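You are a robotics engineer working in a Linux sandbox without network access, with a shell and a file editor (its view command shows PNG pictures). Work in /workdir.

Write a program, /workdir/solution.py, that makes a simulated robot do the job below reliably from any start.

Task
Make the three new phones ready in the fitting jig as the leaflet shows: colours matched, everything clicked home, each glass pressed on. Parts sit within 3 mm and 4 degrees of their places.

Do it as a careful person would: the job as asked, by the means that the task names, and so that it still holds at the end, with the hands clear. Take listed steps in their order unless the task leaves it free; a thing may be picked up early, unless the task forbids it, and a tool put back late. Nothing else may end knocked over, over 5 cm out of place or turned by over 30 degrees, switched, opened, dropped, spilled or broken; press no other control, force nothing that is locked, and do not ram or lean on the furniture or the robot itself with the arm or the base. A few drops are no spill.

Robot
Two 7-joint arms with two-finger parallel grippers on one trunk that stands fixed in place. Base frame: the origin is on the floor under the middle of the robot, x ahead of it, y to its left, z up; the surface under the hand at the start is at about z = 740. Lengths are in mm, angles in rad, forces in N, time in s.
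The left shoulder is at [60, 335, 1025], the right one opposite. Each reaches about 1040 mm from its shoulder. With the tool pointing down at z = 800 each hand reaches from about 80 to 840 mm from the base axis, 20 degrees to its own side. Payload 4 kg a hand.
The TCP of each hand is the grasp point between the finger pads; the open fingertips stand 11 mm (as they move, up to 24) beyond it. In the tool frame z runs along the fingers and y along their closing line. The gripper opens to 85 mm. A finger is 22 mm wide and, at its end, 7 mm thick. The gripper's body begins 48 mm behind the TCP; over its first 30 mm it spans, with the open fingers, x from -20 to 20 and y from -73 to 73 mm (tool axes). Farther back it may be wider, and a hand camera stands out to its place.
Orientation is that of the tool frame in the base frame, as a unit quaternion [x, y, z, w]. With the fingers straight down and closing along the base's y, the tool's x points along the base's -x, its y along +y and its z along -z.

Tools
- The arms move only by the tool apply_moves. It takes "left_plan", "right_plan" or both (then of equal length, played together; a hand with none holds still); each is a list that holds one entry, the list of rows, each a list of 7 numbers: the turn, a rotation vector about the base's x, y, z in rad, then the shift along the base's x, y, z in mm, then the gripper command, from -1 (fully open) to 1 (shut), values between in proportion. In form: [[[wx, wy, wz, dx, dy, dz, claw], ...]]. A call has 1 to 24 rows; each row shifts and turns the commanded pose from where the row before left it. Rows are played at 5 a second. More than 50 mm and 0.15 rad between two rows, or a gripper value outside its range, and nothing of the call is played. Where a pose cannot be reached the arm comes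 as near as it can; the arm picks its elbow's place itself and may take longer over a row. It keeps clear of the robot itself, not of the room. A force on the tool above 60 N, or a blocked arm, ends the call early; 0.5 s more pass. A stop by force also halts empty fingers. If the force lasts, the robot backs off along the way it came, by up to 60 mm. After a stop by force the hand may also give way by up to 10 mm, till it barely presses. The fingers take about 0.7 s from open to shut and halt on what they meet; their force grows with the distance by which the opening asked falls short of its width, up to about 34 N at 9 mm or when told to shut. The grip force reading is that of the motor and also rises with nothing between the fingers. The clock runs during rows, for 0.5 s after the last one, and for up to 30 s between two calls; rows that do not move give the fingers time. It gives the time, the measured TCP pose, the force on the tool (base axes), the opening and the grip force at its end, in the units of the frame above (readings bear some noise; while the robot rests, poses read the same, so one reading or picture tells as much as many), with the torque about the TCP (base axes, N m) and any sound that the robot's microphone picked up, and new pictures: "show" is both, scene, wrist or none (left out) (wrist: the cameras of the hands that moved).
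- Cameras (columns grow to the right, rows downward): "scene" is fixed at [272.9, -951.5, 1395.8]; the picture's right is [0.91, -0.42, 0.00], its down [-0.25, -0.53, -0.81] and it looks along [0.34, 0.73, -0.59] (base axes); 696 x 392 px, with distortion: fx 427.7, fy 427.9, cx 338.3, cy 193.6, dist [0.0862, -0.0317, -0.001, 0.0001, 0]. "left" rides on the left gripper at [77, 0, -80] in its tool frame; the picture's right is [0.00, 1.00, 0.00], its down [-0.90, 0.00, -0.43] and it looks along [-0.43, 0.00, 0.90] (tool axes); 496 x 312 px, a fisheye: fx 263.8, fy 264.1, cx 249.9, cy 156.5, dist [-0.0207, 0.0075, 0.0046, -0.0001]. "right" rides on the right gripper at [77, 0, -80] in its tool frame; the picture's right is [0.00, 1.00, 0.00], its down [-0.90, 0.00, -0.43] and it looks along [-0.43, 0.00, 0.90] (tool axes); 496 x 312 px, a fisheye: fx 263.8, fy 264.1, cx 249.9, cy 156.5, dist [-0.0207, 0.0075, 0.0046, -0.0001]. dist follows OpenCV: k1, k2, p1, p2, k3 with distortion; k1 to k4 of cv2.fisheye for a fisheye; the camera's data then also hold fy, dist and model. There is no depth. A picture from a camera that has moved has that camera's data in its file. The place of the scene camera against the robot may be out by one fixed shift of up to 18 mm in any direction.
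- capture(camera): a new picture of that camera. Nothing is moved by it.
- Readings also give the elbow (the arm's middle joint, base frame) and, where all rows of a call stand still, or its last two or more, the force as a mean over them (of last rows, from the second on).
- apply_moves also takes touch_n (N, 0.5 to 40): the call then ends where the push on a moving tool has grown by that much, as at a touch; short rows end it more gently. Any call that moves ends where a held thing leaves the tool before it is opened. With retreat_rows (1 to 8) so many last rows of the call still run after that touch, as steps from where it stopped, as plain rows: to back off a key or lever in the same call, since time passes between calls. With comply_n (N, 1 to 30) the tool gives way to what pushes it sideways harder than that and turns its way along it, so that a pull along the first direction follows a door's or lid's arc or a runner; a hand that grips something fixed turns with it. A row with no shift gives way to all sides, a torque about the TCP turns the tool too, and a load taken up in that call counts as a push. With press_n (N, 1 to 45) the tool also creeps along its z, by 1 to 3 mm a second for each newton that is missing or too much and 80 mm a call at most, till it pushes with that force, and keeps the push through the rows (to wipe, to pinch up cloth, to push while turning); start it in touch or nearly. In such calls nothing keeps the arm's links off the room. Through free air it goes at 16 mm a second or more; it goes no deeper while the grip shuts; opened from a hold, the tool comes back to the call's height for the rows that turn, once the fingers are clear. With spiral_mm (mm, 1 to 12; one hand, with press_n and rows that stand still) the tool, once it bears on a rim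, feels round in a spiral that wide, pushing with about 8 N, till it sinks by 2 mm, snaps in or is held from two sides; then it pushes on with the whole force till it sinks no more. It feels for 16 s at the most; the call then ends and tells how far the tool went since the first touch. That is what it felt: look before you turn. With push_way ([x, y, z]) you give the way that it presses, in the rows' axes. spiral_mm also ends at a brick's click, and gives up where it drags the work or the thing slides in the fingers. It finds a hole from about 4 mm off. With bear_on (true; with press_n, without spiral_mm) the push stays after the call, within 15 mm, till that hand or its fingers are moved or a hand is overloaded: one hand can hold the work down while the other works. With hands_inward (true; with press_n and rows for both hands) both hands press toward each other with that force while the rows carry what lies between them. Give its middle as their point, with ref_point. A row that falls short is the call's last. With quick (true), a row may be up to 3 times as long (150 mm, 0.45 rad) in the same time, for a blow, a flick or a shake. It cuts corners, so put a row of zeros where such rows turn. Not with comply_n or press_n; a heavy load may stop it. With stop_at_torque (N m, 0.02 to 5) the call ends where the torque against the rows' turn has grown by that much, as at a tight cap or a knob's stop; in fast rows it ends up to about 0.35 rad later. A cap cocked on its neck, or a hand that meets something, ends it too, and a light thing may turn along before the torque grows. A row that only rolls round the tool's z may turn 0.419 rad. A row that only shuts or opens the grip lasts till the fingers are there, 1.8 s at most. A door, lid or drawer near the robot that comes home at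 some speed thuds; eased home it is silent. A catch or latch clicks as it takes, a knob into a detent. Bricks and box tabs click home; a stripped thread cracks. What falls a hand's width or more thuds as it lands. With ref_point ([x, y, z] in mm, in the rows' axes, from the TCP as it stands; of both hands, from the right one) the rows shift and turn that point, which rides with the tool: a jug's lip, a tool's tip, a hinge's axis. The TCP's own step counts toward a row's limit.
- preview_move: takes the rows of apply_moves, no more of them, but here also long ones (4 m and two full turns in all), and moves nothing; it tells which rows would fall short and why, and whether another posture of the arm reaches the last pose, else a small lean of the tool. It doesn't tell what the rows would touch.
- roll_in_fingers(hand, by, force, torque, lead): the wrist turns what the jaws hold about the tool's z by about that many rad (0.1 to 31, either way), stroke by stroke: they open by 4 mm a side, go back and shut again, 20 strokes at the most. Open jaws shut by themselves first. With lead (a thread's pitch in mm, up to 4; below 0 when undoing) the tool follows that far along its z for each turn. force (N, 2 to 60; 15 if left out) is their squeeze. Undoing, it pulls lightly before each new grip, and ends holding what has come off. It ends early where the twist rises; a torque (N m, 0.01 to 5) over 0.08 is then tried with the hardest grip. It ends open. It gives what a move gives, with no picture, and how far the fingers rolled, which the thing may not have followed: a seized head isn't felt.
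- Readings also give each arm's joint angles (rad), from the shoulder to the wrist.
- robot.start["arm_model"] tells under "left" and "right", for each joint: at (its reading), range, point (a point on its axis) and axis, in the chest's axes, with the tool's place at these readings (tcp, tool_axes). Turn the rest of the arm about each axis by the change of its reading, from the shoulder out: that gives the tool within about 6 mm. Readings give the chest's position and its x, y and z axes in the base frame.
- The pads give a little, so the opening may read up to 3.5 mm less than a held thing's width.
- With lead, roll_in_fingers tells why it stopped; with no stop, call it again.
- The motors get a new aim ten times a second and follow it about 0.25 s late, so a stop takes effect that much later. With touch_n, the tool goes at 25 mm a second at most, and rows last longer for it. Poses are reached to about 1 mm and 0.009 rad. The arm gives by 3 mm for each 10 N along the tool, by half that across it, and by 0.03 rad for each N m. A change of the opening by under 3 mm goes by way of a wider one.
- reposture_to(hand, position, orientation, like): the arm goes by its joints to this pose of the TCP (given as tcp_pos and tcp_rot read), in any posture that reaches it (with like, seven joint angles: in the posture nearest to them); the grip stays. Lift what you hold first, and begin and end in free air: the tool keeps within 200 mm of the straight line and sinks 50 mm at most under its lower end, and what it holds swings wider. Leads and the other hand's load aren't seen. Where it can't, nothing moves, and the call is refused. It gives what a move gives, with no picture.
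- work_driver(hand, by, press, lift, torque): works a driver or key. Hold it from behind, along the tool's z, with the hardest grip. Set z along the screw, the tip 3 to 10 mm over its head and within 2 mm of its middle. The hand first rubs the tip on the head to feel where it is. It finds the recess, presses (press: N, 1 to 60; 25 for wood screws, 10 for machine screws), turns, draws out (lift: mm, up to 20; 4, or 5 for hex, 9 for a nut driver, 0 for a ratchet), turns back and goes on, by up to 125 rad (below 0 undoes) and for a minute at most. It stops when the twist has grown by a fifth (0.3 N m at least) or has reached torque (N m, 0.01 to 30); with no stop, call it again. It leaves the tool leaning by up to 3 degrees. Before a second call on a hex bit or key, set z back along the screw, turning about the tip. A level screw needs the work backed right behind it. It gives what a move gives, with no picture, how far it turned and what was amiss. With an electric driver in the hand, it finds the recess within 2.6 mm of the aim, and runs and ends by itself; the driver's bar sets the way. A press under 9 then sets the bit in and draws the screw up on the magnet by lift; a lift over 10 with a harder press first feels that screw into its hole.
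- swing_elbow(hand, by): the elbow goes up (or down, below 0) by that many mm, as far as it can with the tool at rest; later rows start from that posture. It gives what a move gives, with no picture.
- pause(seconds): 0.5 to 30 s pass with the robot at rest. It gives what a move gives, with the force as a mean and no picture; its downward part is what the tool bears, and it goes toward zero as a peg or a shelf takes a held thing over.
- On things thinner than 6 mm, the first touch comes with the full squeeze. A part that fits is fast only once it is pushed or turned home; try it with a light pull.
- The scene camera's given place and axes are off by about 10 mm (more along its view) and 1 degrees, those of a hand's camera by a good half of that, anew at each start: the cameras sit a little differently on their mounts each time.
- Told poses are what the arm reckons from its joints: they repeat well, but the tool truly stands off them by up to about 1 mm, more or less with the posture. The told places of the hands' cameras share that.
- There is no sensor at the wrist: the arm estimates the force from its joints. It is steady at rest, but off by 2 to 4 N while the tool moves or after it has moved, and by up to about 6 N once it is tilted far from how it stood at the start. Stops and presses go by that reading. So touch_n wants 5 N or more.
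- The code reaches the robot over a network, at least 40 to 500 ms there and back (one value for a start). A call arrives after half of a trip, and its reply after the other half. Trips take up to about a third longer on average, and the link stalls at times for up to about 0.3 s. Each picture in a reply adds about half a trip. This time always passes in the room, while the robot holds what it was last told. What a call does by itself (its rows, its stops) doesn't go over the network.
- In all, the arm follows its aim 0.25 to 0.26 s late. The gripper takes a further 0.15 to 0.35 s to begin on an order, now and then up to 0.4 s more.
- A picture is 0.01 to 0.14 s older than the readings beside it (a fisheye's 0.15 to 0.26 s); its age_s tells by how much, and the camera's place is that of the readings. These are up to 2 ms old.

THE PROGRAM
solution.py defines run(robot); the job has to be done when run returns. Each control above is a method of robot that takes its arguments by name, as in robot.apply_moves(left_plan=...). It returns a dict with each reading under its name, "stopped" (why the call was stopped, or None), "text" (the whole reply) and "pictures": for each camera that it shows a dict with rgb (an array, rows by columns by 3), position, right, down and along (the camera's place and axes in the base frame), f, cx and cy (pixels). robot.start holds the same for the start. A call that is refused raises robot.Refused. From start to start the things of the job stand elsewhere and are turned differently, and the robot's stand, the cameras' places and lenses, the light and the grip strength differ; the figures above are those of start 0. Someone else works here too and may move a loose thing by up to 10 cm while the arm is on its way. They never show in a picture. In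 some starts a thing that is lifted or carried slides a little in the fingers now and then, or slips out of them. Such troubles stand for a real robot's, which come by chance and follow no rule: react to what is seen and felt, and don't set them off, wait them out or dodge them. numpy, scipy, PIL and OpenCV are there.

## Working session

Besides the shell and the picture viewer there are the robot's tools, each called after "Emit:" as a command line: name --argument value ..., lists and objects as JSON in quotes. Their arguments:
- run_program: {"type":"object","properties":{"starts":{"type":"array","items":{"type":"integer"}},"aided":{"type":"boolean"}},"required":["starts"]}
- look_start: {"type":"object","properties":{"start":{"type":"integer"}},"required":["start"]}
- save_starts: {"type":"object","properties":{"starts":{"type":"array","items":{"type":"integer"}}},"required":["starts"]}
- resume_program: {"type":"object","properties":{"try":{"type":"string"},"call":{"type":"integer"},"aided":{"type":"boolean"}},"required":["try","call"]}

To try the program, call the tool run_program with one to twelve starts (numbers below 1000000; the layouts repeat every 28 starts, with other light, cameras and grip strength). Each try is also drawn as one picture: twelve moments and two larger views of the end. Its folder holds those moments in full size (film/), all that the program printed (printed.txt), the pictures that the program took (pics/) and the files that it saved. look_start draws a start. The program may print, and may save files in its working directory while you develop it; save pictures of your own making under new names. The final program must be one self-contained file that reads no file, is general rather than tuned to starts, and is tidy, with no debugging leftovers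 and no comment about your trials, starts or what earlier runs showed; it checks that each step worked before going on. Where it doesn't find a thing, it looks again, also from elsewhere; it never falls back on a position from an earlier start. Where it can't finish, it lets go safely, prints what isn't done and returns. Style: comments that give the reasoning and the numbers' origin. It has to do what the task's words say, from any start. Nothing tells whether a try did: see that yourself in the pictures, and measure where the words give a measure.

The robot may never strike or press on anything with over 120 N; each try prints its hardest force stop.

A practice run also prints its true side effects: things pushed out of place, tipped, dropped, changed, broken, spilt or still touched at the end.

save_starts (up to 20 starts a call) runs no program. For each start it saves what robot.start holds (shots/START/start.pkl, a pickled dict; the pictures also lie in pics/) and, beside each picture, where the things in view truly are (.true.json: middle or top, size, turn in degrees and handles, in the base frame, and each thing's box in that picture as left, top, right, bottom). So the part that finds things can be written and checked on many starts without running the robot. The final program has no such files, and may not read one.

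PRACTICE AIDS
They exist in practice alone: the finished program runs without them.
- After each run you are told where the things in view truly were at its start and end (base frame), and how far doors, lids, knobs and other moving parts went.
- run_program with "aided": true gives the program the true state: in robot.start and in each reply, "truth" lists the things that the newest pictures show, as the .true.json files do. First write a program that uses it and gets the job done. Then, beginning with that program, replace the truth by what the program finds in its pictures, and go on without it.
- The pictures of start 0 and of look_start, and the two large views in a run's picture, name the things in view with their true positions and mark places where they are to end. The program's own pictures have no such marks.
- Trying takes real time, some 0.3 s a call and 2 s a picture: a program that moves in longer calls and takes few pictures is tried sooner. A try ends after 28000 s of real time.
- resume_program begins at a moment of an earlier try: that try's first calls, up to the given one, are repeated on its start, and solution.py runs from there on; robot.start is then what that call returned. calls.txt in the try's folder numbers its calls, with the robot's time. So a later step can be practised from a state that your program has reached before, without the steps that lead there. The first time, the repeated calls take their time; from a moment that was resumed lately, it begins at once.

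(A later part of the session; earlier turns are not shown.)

```bash
cd /workdir; cat src/e_parts.py src/f_buttons.py
```

```text
# ---------------------------------------------------------------- the flat parts

# How far a guessed pose may be off along and about its axes, in mm and mrad.
LEVEL = (6, 6, 0.05, 0.5, 0.5, 100)    # lying flat at a known height
LOOSE = (6, 6, 8, 80, 80, 100)
SLID = (4, 0.3, 3, 3, 60, 10)          # between the fingers, it can only slide along the pads
STEP = 2.0                             # mm between the points of a chart that is searched


def rounded_distance(points, length, width, radius):
    """The distance of points from a rounded rectangle's outline, below 0 inside it."""
    q = abs(points[..., :2]) - [length / 2 - radius, width / 2 - radius]
    return np.linalg.norm(np.maximum(q, 0), axis=-1) + np.minimum(q.max(-1), 0) - radius


def likeliest(fits):
    """Of several fits, each a pose and its share of the edges, the best."""
    return max(fits, key=lambda fit: fit[1])


def over_jig(hand, point):
    return (abs(hand.jig.local(point)[:2]) < np.divide(JIG_SIZE, 2)).all()


def mean_at(view, feature, pose, points):
    """The feature's mean over those of a thing's points that the picture shows, or nan."""
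    value, seen = view.chart(feature, pose.place(points))
    return value[seen].mean() if seen.any() else np.nan


def box(pose, x, y, half_x, half_y, top):
    """An obstacle, given in a thing's frame: middle, yaw, half sizes and the top's height."""
    slope = half_x * abs(pose.R[2, 0]) + half_y * abs(pose.R[2, 1])
    middle = pose.place([x, y, top])
    return [middle[0], middle[1], pose.yaw, half_x, half_y, middle[2] + slope]


class Part:
    """A flat part. Its frame lies in the middle of its underside, x along its length.

    size: length, width, height, corner radius. rest: how high its stand holds it over the
    table. seat: how high it lies over the jig's top once it is home. least: the lowest score
    of its pattern that is worth a closer look.
    """
    two_ways = False                   # whether it fits turned end for end
    spots = (0.0,)                     # where along it the fingers may grip
    tips = 1.5                         # how high the fingertips stay over its underside
    squeeze = 0.0                      # the opening asked for; 0 is the hardest grip
    steepest = 0.28                    # the tool's pitch at which the pads still get a good hold
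    sound, push = "snap", 16.0         # what is heard as it goes home, and the force for that
    presses = ((0, 0), (-35, 0), (35, 0))    # for a push with empty fingers: place and opening

    @property
    def width(self):
        return self.size[1]

    def grip(self, spot, flip, pitch):
        """The tool's pose in the part's frame; the lower corner of the fingers sets its height."""
        axes = tool_axes(flip, -pitch * Y)
        tips = np.array([spot, 0, self.tips + FINGER_HALF * abs(np.sin(pitch))])
        return Pose(tips - tip_reach(self.width) * axes[:, 2], axes)

    def boxes(self, pose):
        return [box(pose, 0, 0, self.size[0] / 2, self.size[1] / 2, self.size[2])]

    def pattern(self, distance):
        """Where the feature is high and where low, by the distance from the outline."""
        return (distance > -14) & (distance < -1.5), (distance > 1.5) & (distance < 6)

    def spot(self, source, centre, reach, height):
        """Rough poses at that height, each after its score, from a match every 7.5 degrees."""
        grid = level_grid([*centre[:2], height + self.size[2]], *np.add(reach, 76), STEP)
        value, seen = source.chart(self.feature, grid)
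        seen = seen.astype(np.float32)
        best, best_yaw = np.zeros(seen.shape), np.zeros(seen.shape)
        patch = level_grid([0, 0, 0], 76, 76, STEP)
        for yaw in np.arange(24) * np.pi / 24 - np.pi / 2:
            distance = rounded_distance(patch @ turn(Z * yaw), *self.size[:2], self.size[3])
            score = 0
            for zone, sign in zip(self.pattern(distance), (1, -1)):
                kernel = (zone / zone.sum()).astype(np.float32)
                cover, total = (cv2.filter2D(image, -1, kernel, borderType=cv2.BORDER_CONSTANT)
                                for image in (seen, value * seen))
                score = score + np.where(cover > 0.7, sign * total / np.maximum(cover, 0.7), -9)
            best_yaw[score > best] = yaw
            best = np.maximum(best, score)
        found = []
        while best.max() > self.least and len(found) < 12:
            at = np.unravel_index(best.argmax(), best.shape)
            found.append((best[at], Pose.level(*grid[at][:2], height, best_yaw[at])))
            best[flat_distance(grid, grid[at]) < 45] = 0
        return found

    def lying(self, rough, view):
        """Level poses that look like a rough one in the picture, at the heights where it may lie flat."""
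        eye = view.camera.p
        heights = [JIG_TOP + self.seat] if over_jig(view.hand, rough.p) else {TABLE, TABLE + self.rest}
        return [Pose.level(*(eye + (rough.p - eye) * (height - eye[2]) / (rough.p[2] - eye[2])), rough.yaw)
                for height in heights]

    def fit(self, rough, view):
        """The exact pose near a rough one, and the share of the edges that bear it out.

        One picture tells height and tilt poorly, so they are freed only on clear evidence.
        """
        fits = []
        for x, y in ((0, 0), (5, 0), (-5, 0), (0, 11), (0, -11), (11, 0), (-11, 0)):    # past look-alike edges
            fits += [fit_edges(self, start.varied([x, y, 0, 0, 0, 0]), view, LEVEL) for start in self.lying(rough, view)]
            level, share = likeliest(fits)
            if share > 0.88:
                break
        if share > 0.8:
            return level, share
        free, better = likeliest(fit_edges(self, start, view, LOOSE) for start in (rough, level))
        return (free, better) if better > share + 0.15 and self.can_lie(free) else (level, share)

    def can_lie(self, pose):
        """Whether it is over the table, with its lowest corner no higher than a finished phone."""
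        corners = pose.place(rounded_outline(*self.size[:2], 1.0, 200.0)[0])
        return pose.p[2] > TABLE - 6 and corners[:, 2].min() < TABLE + 28

    def settle(self, rough, view):
        """As fit, with x toward the part's far end. A thing without its marks counts for half."""
        pose, share = self.fit(rough, view)
        if self.two_ways:
            return pose, share
        ahead, behind = np.nan_to_num([self.mark(view, way) for way in (pose, pose.reversed())])
        return pose if ahead > behind else pose.reversed(), share * (1 if abs(ahead - behind) > 0.25 else 0.49)

    def in_hand(self, expected, view):
        """Where the part truly is between the fingers; None if it isn't seen there."""
        fits = [fit_edges(self, expected, view, spread, radii) for spread, radii in
                (((4, 0.3, 0.05, 0.5, 0.5, 5), (6, 4, 3, 2)), (SLID, (6, 4, 3, 2)), (SLID, (20, 12, 7, 4, 3, 2)))]
        pose, share = likeliest((pose, share - 0.08 * k) for k, (pose, share) in enumerate(fits))
        return pose if share > 0.35 else None


class Case(Part):
    """A tray with a gap in each long wall, a camera hole and an eyelet at its far end."""
    size, rest, seat, least = (127.0, 62.0, 7.0, 9.5), 0.0, 0.0, 0.55
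    spots, squeeze = (-27.0, 27.0), 56.0          # beside the gaps, and gently
    sound, push, presses = None, 8.0, ((0, 0),)   # it only lies between the bay's brackets
    EYELET = np.array([72.5, 12.0, 6.0])

    def __init__(self, colour):
        self.name, self.feature = f"{colour} case", colour

    def boxes(self, pose):
        return [box(pose, 0, 0, 63.5, 31, 1.5), box(pose, *self.EYELET[:2], 6, 6, 6),
                *(box(pose, 62 * end, 0, 2, 31, 7) for end in (1, -1)),
                *(box(pose, 39 * end, 29.5 * side, 24.5, 2, 7) for end, side in product((1, -1), repeat=2))]

    def edges(self, eye):
        points, normals = rounded_outline(126.3, 61.5, 9.5, 2.5)    # its rim is rounded off
        whole = (abs(points[:, 0]) > 17) & ((abs(points[:, 0]) < 60) | (abs(points[:, 1]) < 4)
                                            | (points[:, 0] * points[:, 1] < 0))
        return [wall_edge(self.feature, points[whole], normals[whole], self.size[2], eye)]

    def mark(self, view, pose):
        ring = [self.EYELET - Z + 4.5 * heading(a) for a in np.arange(8) * np.pi / 4]
        hole = [(x, -14, 1) for x in range(32, 46, 2)]
        return np.nanmean([mean_at(view, self.feature, pose, ring),
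                           1 - mean_at(view, self.feature, pose, hole), 0.0]) * 1.5


class Phone(Part):
    """Its black face ends 0.8 inside the frame; the home bar is at its near end."""
    name, feature = "phone", "dark"
    size, rest, seat, least = (122.0, 57.0, 8.3, 7.5), 11.0, 1.5, 0.5
    push = 20.0                        # it snaps at about 10 N

    def edges(self, eye):
        points, normals = rounded_outline(120.5, 55.3, 7, 2.5)
        return [Edge("dark", points + self.size[2] * Z, normals, least=0.2)]

    def mark(self, view, pose):
        bar = np.array([(-55, y, self.size[2]) for y in range(-5, 6)])
        light = {d: mean_at(view, "light", pose, bar + d * X) for d in (-3.5, -1, 0, 1, 4)}
        return max(light[-1], light[0], light[1]) - max(light[-3.5], light[4])


class Bumper(Part):
    """A white frame, 3.4 wide."""
    name, feature, two_ways = "bumper", "light", True
    size, rest, seat, least = (127.0, 62.0, 5.0, 9.0), 11.0, 7.0, 0.25
    tips, squeeze = 0.5, 56.0
    presses = ((0, 52), (-35, 52), (35, 52))      # a fingertip on each long rail

    def pattern(self, distance):
        return abs(distance + 2) < 2, (abs(distance + 2) > 4.5) & (abs(distance + 2) < 8)

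    def edges(self, eye):
        points, normals = rounded_outline(126.7, 61.8, 9, 3.0)
        return [wall_edge("light", points, normals, self.size[2], eye, least=0.12),
                wall_edge("light", points - 3.4 * normals, -normals, self.size[2], eye, least=0.12)]


class Glass(Part):
    """Clear but for a pale border; its orange tab is a plate with an upright fin to grip."""
    name, feature, two_ways = "glass", "orange", True
    size, rest, seat = (117.0, 52.0, 19.0, 5.0), 8.0, 9.8
    width, tips, steepest, sound = 2.0, 4.0, 0.42, "pop"
    presses = ((0, 18), (-32, 0), (32, 0))        # first astride the tab

    class Tab:
        @staticmethod
        def edges(eye):
            plate = box_edge("orange", (-15, -8, 0.7), (15, 8, 1.7), eye, 1.5)
            fin = box_edge("orange", (-15, -1, 1.7), (15, 1, 19), eye, 1.5)
            # Where the one stands before the other, orange meets orange and shows no edge.
            behind = eye + (fin.points - eye) * ((eye[2] - 1.7) / (eye[2] - fin.points[:, 2]))[:, None]
            share = eye[1] / (eye[1] - plate.points[:, 1] + 1e-6)
            before = eye + (plate.points - eye) * share[:, None]
            return [plate.only((share > 1) | (abs(before[:, 0]) > 16) | (abs(before[:, 2] - 10) > 10)),
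                    fin.only((abs(behind[:, 0]) > 16) | (abs(behind[:, 1]) > 9))]

    def boxes(self, pose):
        return [box(pose, 0, 0, 58.5, 26, 1.7), box(pose, 0, 0, 15, 2, 19)]

    def edges(self, eye):
        points, normals = rounded_outline(115.5, 50, 4.5, 3.5)
        return [*self.Tab.edges(eye), Edge("light", points + 0.7 * Z, normals, line=True, least=0.04)]

    def spot(self, source, centre, reach, height):
        grid = level_grid([*centre[:2], height + 4], *reach, 1.0)
        orange, seen = source.chart("orange", grid)
        _, _, stats, middles = cv2.connectedComponentsWithStats(((orange > 0.5) & seen).astype(np.uint8))
        # The plate alone covers 480 square mm, and with the fin seen aslant up to twice that.
        return [(-abs(np.log(area / 650)), Pose.level(*(grid[0, 0] + [row, column, -4])))
                for area, (column, row) in zip(stats[1:, cv2.CC_STAT_AREA], middles[1:]) if 200 < area < 2000]

    def fit(self, rough, view):
        # The tab first: the border is faint, and the print on the stand looks much like it.
        starts = [rough.varied([0, 0, 0, 0, 0, 1000 * k * np.pi / 6]) for k in range(6)]
        pose, share = likeliest(fit_edges(self.Tab, start, view, (6, 6, 4, 30, 30, 300), (8, 5, 3, 2)) for start in starts)
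        if not over_jig(view.hand, pose.p):            # a bumper's rim looks like the border too
            pose = fit_edges(self, pose, view, (2, 2, 3, 50, 50, 40), (6, 4, 3, 2))[0]
        # The stand's print fakes up to 5 degrees of pitch; the fingers set a small tilt right.
        if pose.tilt < 0.11:
            level = min(self.lying(pose, view), key=lambda start: abs(start.p[2] - pose.p[2]))
            near = abs(level.p[2] - pose.p[2]) < 2
            pose = fit_edges(self.Tab, level, view, LEVEL, (3, 2))[0] if near else Pose.level(*pose.p, pose.yaw)
        return pose, share * self.can_lie(pose)
# ---------------------------------------------------------------- the strap buttons
# A button is a cylinder, 14 wide and 14 high, on a pin 6 long; its strap, a loop of 4 mm
# cord, leaves it 10 under the top. Its frame lies in the cylinder's middle, with z toward
# the top and x toward the strap.

BUTTON_RADIUS, BUTTON_HALF, PIN, PIN_RADIUS = 7.0, 7.0, 6.0, 2.3
BEARINGS = 12                          # directions that edges are sorted into


def edge_maps(view):
    """For each direction, how clearly an edge across it runs through each pixel (0 to 1).

    Any change of colour or shade counts, as a button may lie in a case of its own colour.
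    """
    log = cv2.GaussianBlur(np.log(view.rgb), (0, 0), 0.7)
    du, dv = (cv2.Sobel(log, -1, *order, ksize=3) / 8 for order in ((1, 0), (0, 1)))
    angles = np.arange(BEARINGS) * np.pi / BEARINGS
    across = np.array([np.linalg.norm(np.cos(a) * du + np.sin(a) * dv, axis=2) for a in angles], np.float32)
    strongest = across.max(0)
    grain = 2.5 * np.median(strongest[view.clear > 0]) + 0.01
    scale = cv2.dilate(strongest, np.ones((3, 3))) + grain
    return np.maximum(across - 0.7 * np.roll(across, BEARINGS // 2, 0), 0) / scale


def hides(button, eye, points):
    """Whether a button's cylinder lies between the points and the eye; with -eye, behind them."""
    way = unit(eye - points)[..., None, :] * np.arange(1.0, 30, 1.5)[:, None]
    x, y, z = np.moveaxis(button.local(points[..., None, :] + way), -1, 0)
    return ((np.hypot(x, y) < BUTTON_RADIUS) & (abs(z) < BUTTON_HALF)).any(-1)


class ButtonView:
    """Scores guesses of a button's pose against one picture."""

    def __init__(self, view, colour):
        # Glare can wash a button's top out and shift its hue toward that of the light.
        saturation, hue = view.chroma
        washed = (ramp(view.rgb.max(2), 0.9, 1.1) * ramp(saturation, 0.08, 0.16)
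                  * ramp(abs(wrap(hue - HUES[colour][0])), 0.9, 0.7))
        self.view, self.colour = view, np.maximum(view.feature(colour), washed)
        self.edges = np.concatenate(edge_maps(view))    # stacked, so that one look-up serves all
        self.depth = cv2.distanceTransform((cv2.blur(self.colour, (3, 3)) > 0.3).astype(np.uint8), cv2.DIST_L2, 3)

    def lens(self, centres):
        """Pixels of the centres, pixels per mm round them, and unit vectors to the camera."""
        uv = self.view.project(centres[:, None] + np.vstack([np.zeros(3), np.eye(3)]))
        return uv[:, 0], uv[:, 1:] - uv[:, :1], unit(self.view.camera.p - centres)

    def edge_at(self, uv, tangent):
        bearing = np.round((np.arctan2(tangent[..., 1], tangent[..., 0]) / np.pi + 0.5) * BEARINGS) % BEARINGS
        rows = len(self.colour)
        return sample(self.edges, np.stack([uv[..., 0], uv[..., 1].clip(0, rows - 1) + rows * bearing], -1))

    def blob(self, centres):
        """Whether the picture shows each centre, and how well it is ringed by edges; -1 where
        the colour doesn't fill a disc round it, as on a bare cord."""
        uv, slopes, _ = self.lens(centres)
        scale = np.linalg.norm(slopes, axis=(1, 2)) / np.sqrt(2)
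        angles = np.arange(16) * np.pi / 8
        ring = np.stack([np.cos(angles), np.sin(angles)], 1)
        ringed = np.max([self.edge_at(uv[:, None] + radius * scale[:, None, None] * ring, ring[:, ::-1] * [-1, 1])
                         for radius in (7.0, 8.0, 9.0, 10.0)], 0).mean(1)
        return sample(self.view.clear, uv) > 0.99, np.where(sample(self.depth, uv) > 3.2 * scale, ringed, -1)

    def score(self, centres, axes):
        """How much of each cylinder's outline and rim is seen, less what speaks against it."""
        uv, slopes, to_eye = self.lens(centres)
        facing = (axes * to_eye).sum(1, keepdims=True)
        near = axes * np.where(facing < 0, -1, 1)       # toward the end whose face is seen
        side = unit(np.cross(near, to_eye) + 1e-6)
        front = np.cross(side, near)
        a, s, f = (np.einsum("ni,nij->nj", vector, slopes)[:, None] for vector in (near, side, front))
        uv = uv[:, None]

        def rim(angles, end, radius=BUTTON_RADIUS):
            cos, sin = np.cos(angles)[:, None], np.sin(angles)[:, None]
            return uv + end * a + radius * (cos * f + sin * s), cos * s - sin * f

        steps = np.linspace(-5, 5, 5)[:, None]
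        parts = [rim((np.arange(20) + 0.5) * np.pi / 10, BUTTON_HALF),
                 rim((np.arange(10) - 4.5) * np.pi / 10, -BUTTON_HALF),
                 *((uv + steps * a + way * BUTTON_RADIUS * s, a + 0 * steps) for way in (1, -1))]
        points, tangents = (np.concatenate(column, 1) for column in zip(*parts))
        # Each point counts by the length of edge that it stands for.
        lengths = np.linalg.norm(tangents, axis=2) * np.r_[[BUTTON_RADIUS * np.pi / 10] * 30, [2.5] * 10]
        weights = lengths * (sample(self.view.clear, points) > 0.99)
        outline = (self.edge_at(points, tangents) * weights).sum(1) / np.maximum(weights.sum(1), 0.7 * lengths.sum(1))
        ring = np.arange(8) * np.pi / 4
        inside = np.concatenate([rim(ring, end, 5.0)[0] for end in (5.5, -5.5)], 1)
        foreign = ((1 - sample(self.colour, inside)) * sample(self.view.clear, inside)).mean(1)
        outside = np.concatenate([rim(ring[:5] - np.pi / 2 + (end > 0) * np.pi, end, 9.5)[0] for end in (8.5, -8.5)], 1)
        apart = ((1 - sample(self.colour, outside)) * sample(self.view.clear, outside)).mean(1)
        return outline - 0.5 * foreign + 0.12 * apart

    def pin(self, button):
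        """How much speaks for a pin at the foot of that pose, or, below 0, against it.

        The pin is bare metal, light or dark by turns; it has an outline, and lacks the colour.
        """
        axis, eye = button.R[:, 2], self.view.camera.p
        side = PIN_RADIUS * unit(np.cross(axis, eye - button.p))
        stem = button.p - (BUTTON_HALF + np.linspace(1, PIN - 0.5, 6))[:, None] * axis
        uv = self.view.project(np.array([stem, stem + side, stem - side, stem + axis]))
        shown = ~hides(button, eye, stem) * sample(self.view.clear, uv[0])
        outline = np.mean([self.edge_at(edge, uv[3] - uv[0]) for edge in uv[1:3]], 0)
        before_face = hides(button, 2 * button.p - eye, stem)
        return np.mean(shown * (outline - 0.25 + before_face * (0.5 - sample(self.colour, uv[0]))))


def axes_to_try():
    """Directions about 17 degrees apart, from upright to level."""
    return np.array([np.cos(tilt) * Z + np.sin(tilt) * heading(2 * np.pi * k / count)
                     for tilt, count in zip(np.linspace(0, np.pi / 2, 6), (1, 6, 12, 17, 20, 21))
                     for k in range(count)])


def polish_button(scorers, centre, axis):
    """Climb to the best score in ever smaller steps. Gives score, centre and axis."""
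    moves = np.array(list(product((0, -1, 1), repeat=5)), float)
    for step in (1.0, 1.0, 0.6, 0.6, 0.35, 0.35, 0.2):
        first = unit(np.cross(axis, X + 0.3 * Y + 0.1 * Z))
        centres = centre + step * moves[:, :3]
        axes = unit(axis + 0.13 * step * moves[:, 3:] @ np.array([first, np.cross(axis, first)]))
        scores = np.mean([scorer.score(centres, axes) for scorer in scorers], 0)
        scores -= 0.05 * np.maximum(TABLE + BUTTON_RADIUS - 1 - centres[:, 2], 0)    # not into the table
        centre, axis = centres[scores.argmax()], axes[scores.argmax()]
    return scores.max(), centre, axis


def button_frame(scorers, centre, axis):
    """Tell the top from the pin's end, and find the side on which the strap leaves."""
    ring = np.array([heading(a) for a in np.arange(24) * np.pi / 12])

    def reading(axis):
        frame = Pose(centre, turn(swing(Z, axis)))
        # A cord must show in all pictures; in some, the button itself stands in for it.
        root = frame.place([radius * ring - 3 * Z for radius in (9.0, 10.5, 12.0)])
        pixels = [scorer.view.project(root) for scorer in scorers]
        cord = np.min([np.maximum(sample(scorer.colour, uv), 1 - sample(scorer.view.clear, uv))
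                       for scorer, uv in zip(scorers, pixels)], 0).mean(0)
        hidden = np.min([hides(frame, scorer.view.camera.p, root) for scorer in scorers], 0).mean(0)
        cord = np.convolve(np.tile(cord * (1 - 0.7 * hidden), 3), np.hanning(5) / 2, "same")[24:48]
        strap = frame.R @ ring[cord.argmax()]
        pin = np.mean([scorer.pin(frame) for scorer in scorers]) + 0.05 * axis[2]
        return Pose(centre, np.column_stack([strap, np.cross(axis, strap), axis])), pin + 0.15 * cord.max()

    return likeliest([reading(axis), reading(-axis)])[0]


def find_button(views, colour, near, reach, avoid=()):
    """The pose of the button of that colour within `reach` of a point, and its score.

    It is not looked for at the points in `avoid`, such as a case's eyelet, which looks alike.
    """
    scorers = [ButtonView(view, colour) for view in views]
    level = level_grid([*near[:2], 0], reach, reach, 1.5).reshape(-1, 3)
    centres = np.concatenate([level + z * Z for z in np.arange(TABLE + 7, TABLE + 42, 2.0)])
    for point in avoid:
        centres = centres[np.linalg.norm(centres - point, axis=1) > 9]
    # Cheap tests first: the colour in every picture, then edges all round.
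    pixels = [view.project(centres) for view in views]
    seen = np.array([sample(view.clear, uv) > 0.99 for view, uv in zip(views, pixels)])
    coloured = np.array([sample(scorer.colour, uv) > 0.3 for scorer, uv in zip(scorers, pixels)])
    centres = centres[(coloured | ~seen).all(0) & (seen.sum(0) >= 2)]
    if len(centres) == 0:
        return None, 0.0
    seen, ringed = map(np.array, zip(*(scorer.blob(centres) for scorer in scorers)))
    centres = centres[np.argsort(-(ringed * seen).sum(0))[:500]]
    axes = axes_to_try()
    pairs = np.repeat(centres, len(axes), 0), np.tile(axes, (len(centres), 1))
    scores = np.mean([scorer.score(*pairs) for scorer in scorers], 0)
    tries = []
    for _ in range(6):
        best = scores.argmax()
        tries.append(polish_button(scorers, pairs[0][best], pairs[1][best]))
        alike = (np.linalg.norm(pairs[0] - pairs[0][best], axis=1) < 5) & (abs(pairs[1] @ pairs[1][best]) > 0.85)
        scores[alike] = -9
    score, centre, axis = max(tries, key=lambda found: found[0])
    return button_frame(scorers, centre, axis), score
```

```bash
cd /workdir; cat src/g_room.py src/h_flat.py
```

```text
# ---------------------------------------------------------------- the room

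FIELD = np.array([600.0, -50.0, TABLE]), (320, 660)    # what the hands can work on: middle, half sizes
# Where each hand's camera looks from 280 mm up; the pictures overlap by a part's length.
SURVEY = {"left": [(440, 430), (440, 200), (720, 430), (720, 200), (740, 0)],
          "right": [(440, -20), (440, -240), (440, -470), (720, -500), (720, -260)]}


def gaps(points, boxes):
    """How near the points come to each box; below 0 inside it."""
    x, y, yaw, half_x, half_y, top = np.array(boxes).T
    dx, dy, cos, sin = points[:, :1] - x, points[:, 1:2] - y, np.cos(yaw), np.sin(yaw)
    return np.maximum(np.maximum(abs(dx * cos + dy * sin) - half_x, abs(dy * cos - dx * sin) - half_y),
                      points[:, 2:] - top).min(0)


def crowding(points, boxes):
    """A cost that begins 3 mm from an obstacle, and is endless inside one."""
    room = gaps(points, boxes)
    return np.inf if room.min() < 0 else float((np.maximum(1 - room / 3, 0) ** 2).sum())


@dataclass(eq=False)
class Loose:
    """A flat part that is not home yet, where it was last seen or let go."""
    part: Part
    pose: Pose

    def overlaps(self, other):
        outline = self.pose.place(rounded_outline(*self.part.size[:2], self.part.size[3], 6.0)[0])
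        return (rounded_distance(other.pose.local(outline), *other.part.size[:2], other.part.size[3]).min() < 0
                or flat_distance(self.pose.p, other.pose.p) < 20)


class Strap:
    """A strap as it was last seen: its button's pose, and points along its cord."""

    def __init__(self, colour):
        self.colour, self.name = colour, f"{colour} strap's button"
        self.pose, self.cord = None, np.zeros((1, 3))
        self.clicked = False


class Room:
    """What is known about the table and the things on it."""

    def __init__(self, robot):
        self.hands = [Hand(robot, "left"), Hand(robot, "right")]
        self.hand = self.hands[1]      # the one at work; the other one is parked
        self.bays, self.holder = {}, None
        self.survey, self.stands, self.loose = None, [], []
        self.seated = {colour: [] for colour in COLOURS}
        self.straps = {colour: Strap(colour) for colour in COLOURS}
        self.rounds = 0                # how often the table has been surveyed anew
        self.blanks = []               # places that proved to hold no such thing: name, point

    def use(self, hand):
        for other in self.hands:
            if other is not hand:
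                other.park()
        self.hand = hand
        return hand

    def hand_near(self, point):
        """The hand at work, unless the point lies well on the other one's side."""
        if self.hand.sign * point[1] < -60:
            self.use(self.hands[int(point[1] < 0)])
        return self.hand

    def learn(self):
        """Calibrate both cameras, and find the fixed things."""
        close, wide = [], []
        for hand in self.hands[::-1]:
            close += calibrate(self.use(hand))
            wide += self.sweep(hand)
        self.survey = Survey(wide)
        self.bays, self.holder = read_labels(close), find_holder(close)
        leaflet = find_leaflet(close + wide, self.holder)
        for hand in self.hands:
            hand.leaflet = hand.jig @ leaflet

    def sweep(self, hand, height=280.0, aside=0.0):
        hand.set_opening(OPEN)
        views = []
        for x, y in SURVEY[hand.side]:
            hand.travel(hand.view_pose(np.array([x, y, TABLE]), height, aside=aside), 900)
            views.append(hand.look())
        return views

    def look_round(self):
        """Survey the table anew, each time from other places."""
        self.rounds += 1
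        height, aside = 240 + 20 * (self.rounds % 3), 0.15 * (-1) ** self.rounds
        hands = sorted(self.hands, key=lambda hand: hand is not self.hand)
        self.survey = Survey([view for hand in hands for view in self.sweep(self.use(hand), height, aside)])

    def withdraw(self):
        for hand in self.hands:
            hand.park()

    # -- places, as a hand reckons them

    def bay(self, hand, colour, part):
        return hand.jig @ Pose.level(0, self.bays[colour], part.seat)

    def hole(self, hand, colour):
        """The hole in the strap holder behind that colour's bay."""
        return (hand.jig @ self.holder).place([0, HOLE_PITCH * np.sign(self.bays[colour]), 0])

    def eyelet(self, hand, colour):
        return self.bay(hand, colour, Case).place(Case.EYELET)

    def obstacles(self, but=None):
        """Boxes round all that is known, but for one loose part or strap."""
        jig = self.hand.jig
        boxes = [[0, 0, 0, 9999, 9999, TABLE], *self.stands, box(jig, 0, 0, *np.divide(JIG_SIZE, 2), 0),
                 box(jig @ self.holder, 0, 0, 12, 120, 0)]
        for y, end, side in product(BAYS, (1, -1), (1, -1)):    # the bays' corner brackets
            boxes += [box(jig, 56 * end, y + 34.5 * side, 13, 2.5, 5), box(jig, 66.5 * end, y + 28 * side, 2.5, 9, 5)]
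        for colour, parts in self.seated.items():
            boxes += [b for part in parts for b in part.boxes(self.bay(self.hand, colour, part))]
        boxes += [b for thing in self.loose if thing is not but for b in thing.part.boxes(thing.pose)]
        return boxes + [box(Pose.level(*strap.pose.p), 0, 0, 8, 8, 8)
                        for strap in self.straps.values() if strap is not but and strap.pose is not None]

    def free_spot(self, near, half_x, half_y, but=None):
        """A bare place of that size on the table before the jig, within both hands' reach."""
        boxes = self.obstacles(but)[1:]
        cords = np.concatenate([strap.cord for strap in self.straps.values() if strap is not but])
        area = level_grid([0, 0, 0], half_x, half_y, 10.0).reshape(-1, 3)
        spots = level_grid([420, 0, TABLE], 60, 240, 20.0).reshape(-1, 3)

        def merit(spot):
            on_cord = np.max(abs(cords - spot)[:, :2] - [half_x, half_y], axis=1).min()
            return min(gaps(spot + area - 20 * Z, boxes).min(), on_cord, 10) - 0.01 * flat_distance(spot, near)
        return max(spots, key=merit)

    def spare_place(self, thing):
        """A pose on the table with room for a flat part and the fingers beside it."""
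        return Pose.level(*self.free_spot(np.array([440, 0, TABLE]), 75, 50, but=thing))

    # -- finding things in the survey

    def is_blank(self, name, point):
        return any(name == other and flat_distance(point, place) < 30 for other, place in self.blanks)

    def in_bay(self, pose):
        """Whether a pose is that of a bay: a pad, or a part that is home."""
        local = self.hand.jig.inverse() @ pose
        return any(flat_distance(local.p, y * Y) < 8 for y in BAYS) and abs(np.sin(local.yaw)) < 0.15

    def is_other(self, thing, pose):
        """Whether a pose is that of another part of the same kind, loose or home."""
        name = thing.part.name
        others = [other.pose for other in self.loose if other is not thing and other.part.name == name]
        others += [self.bay(self.hand, colour, part) for colour, parts in self.seated.items()
                   for part in parts if part.name == name]
        return any(flat_distance(pose.p, other.p) < 8 for other in others)

    def behind_leaflet(self, points):
        """The leaflet stands up, so in a chart of the table it covers a widening strip."""
        q = self.hand.leaflet.local(points)
        return (q[..., 0] > 0) & (abs(q[..., 1]) < LEAFLET_HALF + 0.7 * q[..., 0])

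    def search(self, part):
        """Note the likeliest parts of that kind in the survey, as many as are still wanted."""
        home = [other.name for parts in self.seated.values() for other in parts].count(part.name)
        count = (1 if isinstance(part, Case) else 3) - home
        self.loose = [thing for thing in self.loose if thing.part.name != part.name]
        found = [hit for height in {TABLE, TABLE + part.rest} for hit in part.spot(self.survey, *FIELD, height)]
        roughs = [rough for _, rough in sorted(found, key=lambda hit: -hit[0])
                  if not self.behind_leaflet(rough.p) and not self.is_blank(part.name, rough.p)]
        fits = [part.settle(rough, self.survey.view_of(rough.p)) for rough in roughs[:14]]
        poses = []
        for pose, share in sorted(fits, key=lambda fit: -fit[1]):
            if (len(poses) < count and share > 0.3 and not self.in_bay(pose)
                    and all(flat_distance(pose.p, other.p) > 20 for other in poses)):
                poses.append(pose)
        self.loose += [Loose(part, pose) for pose in poses]
        # A stand reaches out about half a pitch (85) beyond the parts on it.
        self.stands += [box(pose, 0, 0, 60, 42, 0) for pose in poses
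                        if part.rest and abs(pose.p[2] - TABLE - part.rest) < 3 and pose.tilt < 0.05]

    def strap_patches(self, source, colour, centre, reach):
        """Patches of that colour, apart from its case and the print, the most strap-like first.

        Each comes as its thickest point, where the button should be, and all its points.
        """
        grid = level_grid([*centre[:2], TABLE + 10], *reach, 1.5)
        value, seen = source.chart(colour, grid)
        label = self.hand.jig.local(grid) - [-77, self.bays[colour], 0]
        mask = (value > 0.5) & seen & ~self.behind_leaflet(grid) & (rounded_distance(label, 14, 56, 1) > 2)
        cases = [thing.pose for thing in self.loose if thing.part.feature == colour]
        for case in cases + [self.bay(self.hand, colour, Case)] * bool(self.seated[colour]):
            mask &= rounded_distance(case.local(grid), 127, 62, 9) > 5
            mask &= flat_distance(grid, case.place(Case.EYELET)) > 11
        mask = cv2.morphologyEx(mask.astype(np.uint8), cv2.MORPH_OPEN, np.ones((2, 2)))
        depth = cv2.distanceTransform(mask, cv2.DIST_L2, 3)
        count, labels = cv2.connectedComponents(cv2.dilate(mask, np.ones((7, 7))))
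        patches = []
        for inside in ((labels == k) & (mask > 0) for k in range(1, count)):
            area = inside.sum() * 1.5 ** 2
            if 100 < area < 3000:      # a whole strap covers about 1000 square mm
                patches.append((abs(np.log(area / 1000)), grid[inside][depth[inside].argmax()], grid[inside][::5]))
        return [patch[1:] for patch in sorted(patches, key=lambda patch: patch[0])]

    def note_straps(self):
        """Note where the survey shows the straps."""
        for strap in self.straps.values():
            for _, points in self.strap_patches(self.survey, strap.colour, *FIELD)[:1]:
                strap.cord = points


# ---------------------------------------------------------------- fitting the flat parts

CARRY = TABLE + 85                     # TCP height at which a part clears a tab that stands in the jig
SLACK = 14.0                           # how much wider than a thing the fingers come down


@dataclass
class Hold:
    """A way to take a thing: the hand, its pose at the thing, and its pose in the thing's frame."""
    hand: Hand
    tool: Pose
    grip: Pose
    thing: object
    width: float

    @property
    def firm(self):
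        """Whether the opening is the thing's width; the pads give by a few tenths."""
        return abs(self.hand.width - self.width) < min(2.5, 0.6 * self.width)


def plan_part(room, thing, goal_for):
    """The best Hold for taking a part to goal_for(hand) without a new grip, or None."""
    part, boxes = thing.part, room.obstacles(but=thing)
    sweep = hand_sweep(part.width + SLACK, part.width)
    pitches = np.arange(-part.steepest, part.steepest + 0.01, 0.07)
    best, hold = np.inf, None
    for way, spot, flip, pitch in product((thing.pose, thing.pose.reversed())[:1 + part.two_ways],
                                          part.spots, (0, np.pi), pitches):
        grip = part.grip(spot, flip, pitch)
        # Far out, the hand may also lean across the part, which the pads then set straight.
        for hand, roll in product(room.hands, (0, -0.07, 0.07, -0.14, 0.14)):
            tool = way.varied([0, 0, 0.5 * part.width * abs(roll), 1000 * roll, 0, 0]) @ grip
            cost = ((pitch / 0.15) ** 2 + 60 * abs(roll) + 0.1 * flip + 0.5 * (hand is not room.hand)
                    + hand.strain(tool) + hand.strain(goal_for(hand) @ grip))
            if cost < best and hand.leaflet_gap(tool, OPEN) > 5:
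                cost += min(crowding(tool.place(sweep), boxes), 10)
                if cost < best:
                    best, hold = cost, Hold(hand, tool, grip, thing, part.width)
    return hold


def find_again(room, thing, view):
    """Bring a part's pose up to date; someone may have moved it by 10 cm. False if it is gone."""
    part = thing.part
    fits = [part.settle(thing.pose, view)]
    if fits[0][1] < 0.75 or room.is_other(thing, fits[0][0]):
        hits = [hit for height in {TABLE, TABLE + part.rest, JIG_TOP + part.seat}
                for hit in part.spot(view, thing.pose.p, (120, 120), height)]
        fits += [part.settle(rough, view) for _, rough in sorted(hits, key=lambda hit: -hit[0])[:10]]
    fits = [(pose, share) for pose, share in fits if share > 0.5 and not room.is_other(thing, pose)]
    if fits:
        thing.pose = likeliest(fits)[0]
    return bool(fits)


def look_for(room, thing, hold):
    """Look at a part from over its grip, and failing that from higher up."""
    hand = room.use(hold.hand) if hold else room.hand_near(thing.pose.p)
    hand.set_opening(OPEN)
    poses = [hand.view_pose(thing.pose.p, height, back) for height, back in ((190, 0.3), (280, 0.4))]
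    for pose in [hand.drawn_in(hold.tool.raised(70)), *poses] if hold else poses:
        hand.travel(pose, CARRY)
        if find_again(room, thing, hand.look()):
            return
    room.loose.remove(thing)
    room.blanks.append((thing.part.name, thing.pose.p))
    raise Setback(f"the {thing.part.name} is not where it was")


def take_part(room, thing, goal_for):
    """Grip a part and lift it. Gives the Hold, or None if no hand can take it to that goal."""
    part = thing.part
    look_for(room, thing, plan_part(room, thing, goal_for))
    hold = plan_part(room, thing, goal_for)
    if hold is None:
        return None
    hand = room.use(hold.hand)
    hand.set_opening(max(part.width + SLACK, 30))
    hand.travel(hold.tool.raised(part.size[2] + 4), CARRY)
    # A last look from just above: it is the most exact, and shows if the part has been moved.
    pose, share = part.fit(thing.pose, hand.look())
    if part.two_ways and pose.R[:, 0] @ thing.pose.R[:, 0] < 0:
        pose = pose.reversed()
    change = pose @ thing.pose.inverse()
    if share < 0.5 or np.linalg.norm(pose.p - thing.pose.p) > 8 or abs(change.yaw) > 0.15:
        raise Setback(f"the {part.name} has moved")
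    thing.pose, hold.tool = pose, change @ hold.tool
    hand.move(hold.tool.raised(part.size[2] + 2))
    if hand.descend(hold.tool, touch=7, step=3.0) > 2.5:
        raise Setback(f"the fingers met something over the {part.name}")
    hand.set_opening(part.squeeze)
    if not hold.firm:
        raise Setback(f"the fingers missed the {part.name}")
    hand.load = hold
    hand.lift(6)
    # Where it overlaps another part, it is drawn away from that, so as not to turn it over.
    away = sum((unit((pose.p - other.pose.p) * [1, 1, 0]) for other in room.loose
                if other is not thing and other.overlaps(thing)), np.zeros(3))
    if away.any():
        hand.move(hand.drawn_in(hand.aim.shifted(40 * unit(away) + 8 * Z)), 10.0)
    return hold


def lower_part(hold, goal):
    """Bring the held part down at goal till it touches. Gives the tool's pose for it to be there."""
    hand, part = hold.hand, hold.thing.part
    hand.travel((goal @ hold.grip).raised(16), CARRY)
    # It may have slid in the fingers on the way.
    pose = part.in_hand(hand.pose @ hold.grip.inverse(), hand.look())
    if not hold.firm:
        raise Setback(f"the {part.name} has slipped out")
    if pose is not None:
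        hold.grip = pose.inverse() @ hand.pose
    tool = goal @ hold.grip
    hand.home_in(tool.raised(8))       # the rims that it goes between are up to 6 high
    hand.descend(tool.raised(-2), touch=5, step=1.2)
    return tool


def let_go(hold):
    """Open the fingers and rise. Notes where the thing was left."""
    hand = hold.hand
    hand.ease_off()
    hold.thing.pose = hand.pose @ hold.grip.inverse()
    hand.set_opening(hold.width + SLACK)
    hand.load = None
    hand.lift(45)


def put_aside(room, hold):
    """Lay the held part on the table before the jig, where either hand can grip it anew."""
    lower_part(hold, room.spare_place(hold.thing))
    let_go(hold)


def lies_at(hand, thing, goal):
    """Look at a part that was just let go. Gives how far it is off its goal: along the table
    (at its ends), and in height; or None if it isn't to be seen there."""
    pose, share = thing.part.fit(goal, hand.look())
    if share < 0.5:
        return None
    thing.pose = pose
    ends = np.array([[-50, 0, 0], [50, 0, 0]]) * np.sign(pose.R[:, 0] @ goal.R[:, 0])
    miss = pose.place(ends) - goal.place(abs(ends) * [[-1], [1]])
    return np.linalg.norm(miss[:, :2], axis=1).max(), miss[:, 2].max()


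def push_on(hand, point, opening, force):
    """Push down on a point with the tips of the empty fingers."""
    hand.set_opening(opening)
    for lean in np.arange(0, 0.5, 0.04):
        axes = tool_axes(np.pi * (hand.easy_yaw(point) != 0) * hand.sign, -lean * Y)
        tool = Pose(point + FINGER_HALF * np.sin(lean) * Z - tip_reach(opening) * axes[:, 2], axes)
        if hand.strain(tool) < np.inf:
            break
    hand.travel(tool.raised(6), CARRY)
    hand.descend(tool.raised(-2))
    hand.press(force)
    hand.lift(45)


def seat_part(room, thing, colour):
    """Take a part to a bay and press it home; a Setback if it isn't."""
    part = thing.part
    hold = take_part(room, thing, lambda hand: room.bay(hand, colour, part))
    if hold is None:
        hold = take_part(room, thing, lambda hand: room.spare_place(thing))
        if hold is not None:
            put_aside(room, hold)
        raise Setback(f"no hand can take the {part.name} to its bay in one go")
    hand, goal = hold.hand, room.bay(hold.hand, colour, part)
    hand.listen()
    tool = lower_part(hold, goal)
    hand.press(part.push)
    if not hand.has_heard(part.sound) and hand.pose.p[2] > tool.p[2] + 1.5:
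        hand.press(part.push, spiral_mm=3)
    let_go(hold)
    miss = lies_at(hand, thing, goal)
    for x, opening in part.presses:
        if hand.has_heard(part.sound) or miss is None or miss[0] > 4 or (not part.sound and miss[1] < 2):
            break
        top = 1.7 if isinstance(part, Glass) else part.size[2]
        push_on(hand, goal.place([x, 0, top]), opening, part.push)
        hand.set_opening(OPEN)
        miss = lies_at(hand, thing, goal)
    if part.sound and not hand.has_heard(part.sound):
        raise Setback(f"the {part.name} did not click home")
    if (miss is None and not part.sound) or (miss is not None and (miss[0] > 3.5 or miss[1] > 3.5)):
        raise Setback(f"the {part.name} does not lie right")
    room.loose.remove(thing)
    room.seated[colour].append(part)


def fit_part(room, part, colour):
    """One try at fitting a part of that kind in a bay."""
    def known():
        return [thing for thing in room.loose if thing.part.name == part.name]

    if not known():
        room.look_round()
        room.search(part)
    if not known():
        raise Setback(f"no {part.name} is to be seen")
    goal = room.bay(room.hand, colour, part)
    # First one that lies in the bay's way; of two that overlap, the one that lies askew is on top.
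    seat_part(room, max(known(), key=lambda thing: (
        thing.overlaps(Loose(part, goal)),
        any(thing.overlaps(other) for other in known() if other is not thing) * abs(np.sin(thing.pose.yaw - goal.yaw)),
        -flat_distance(thing.pose.p, goal.p))), colour)
```

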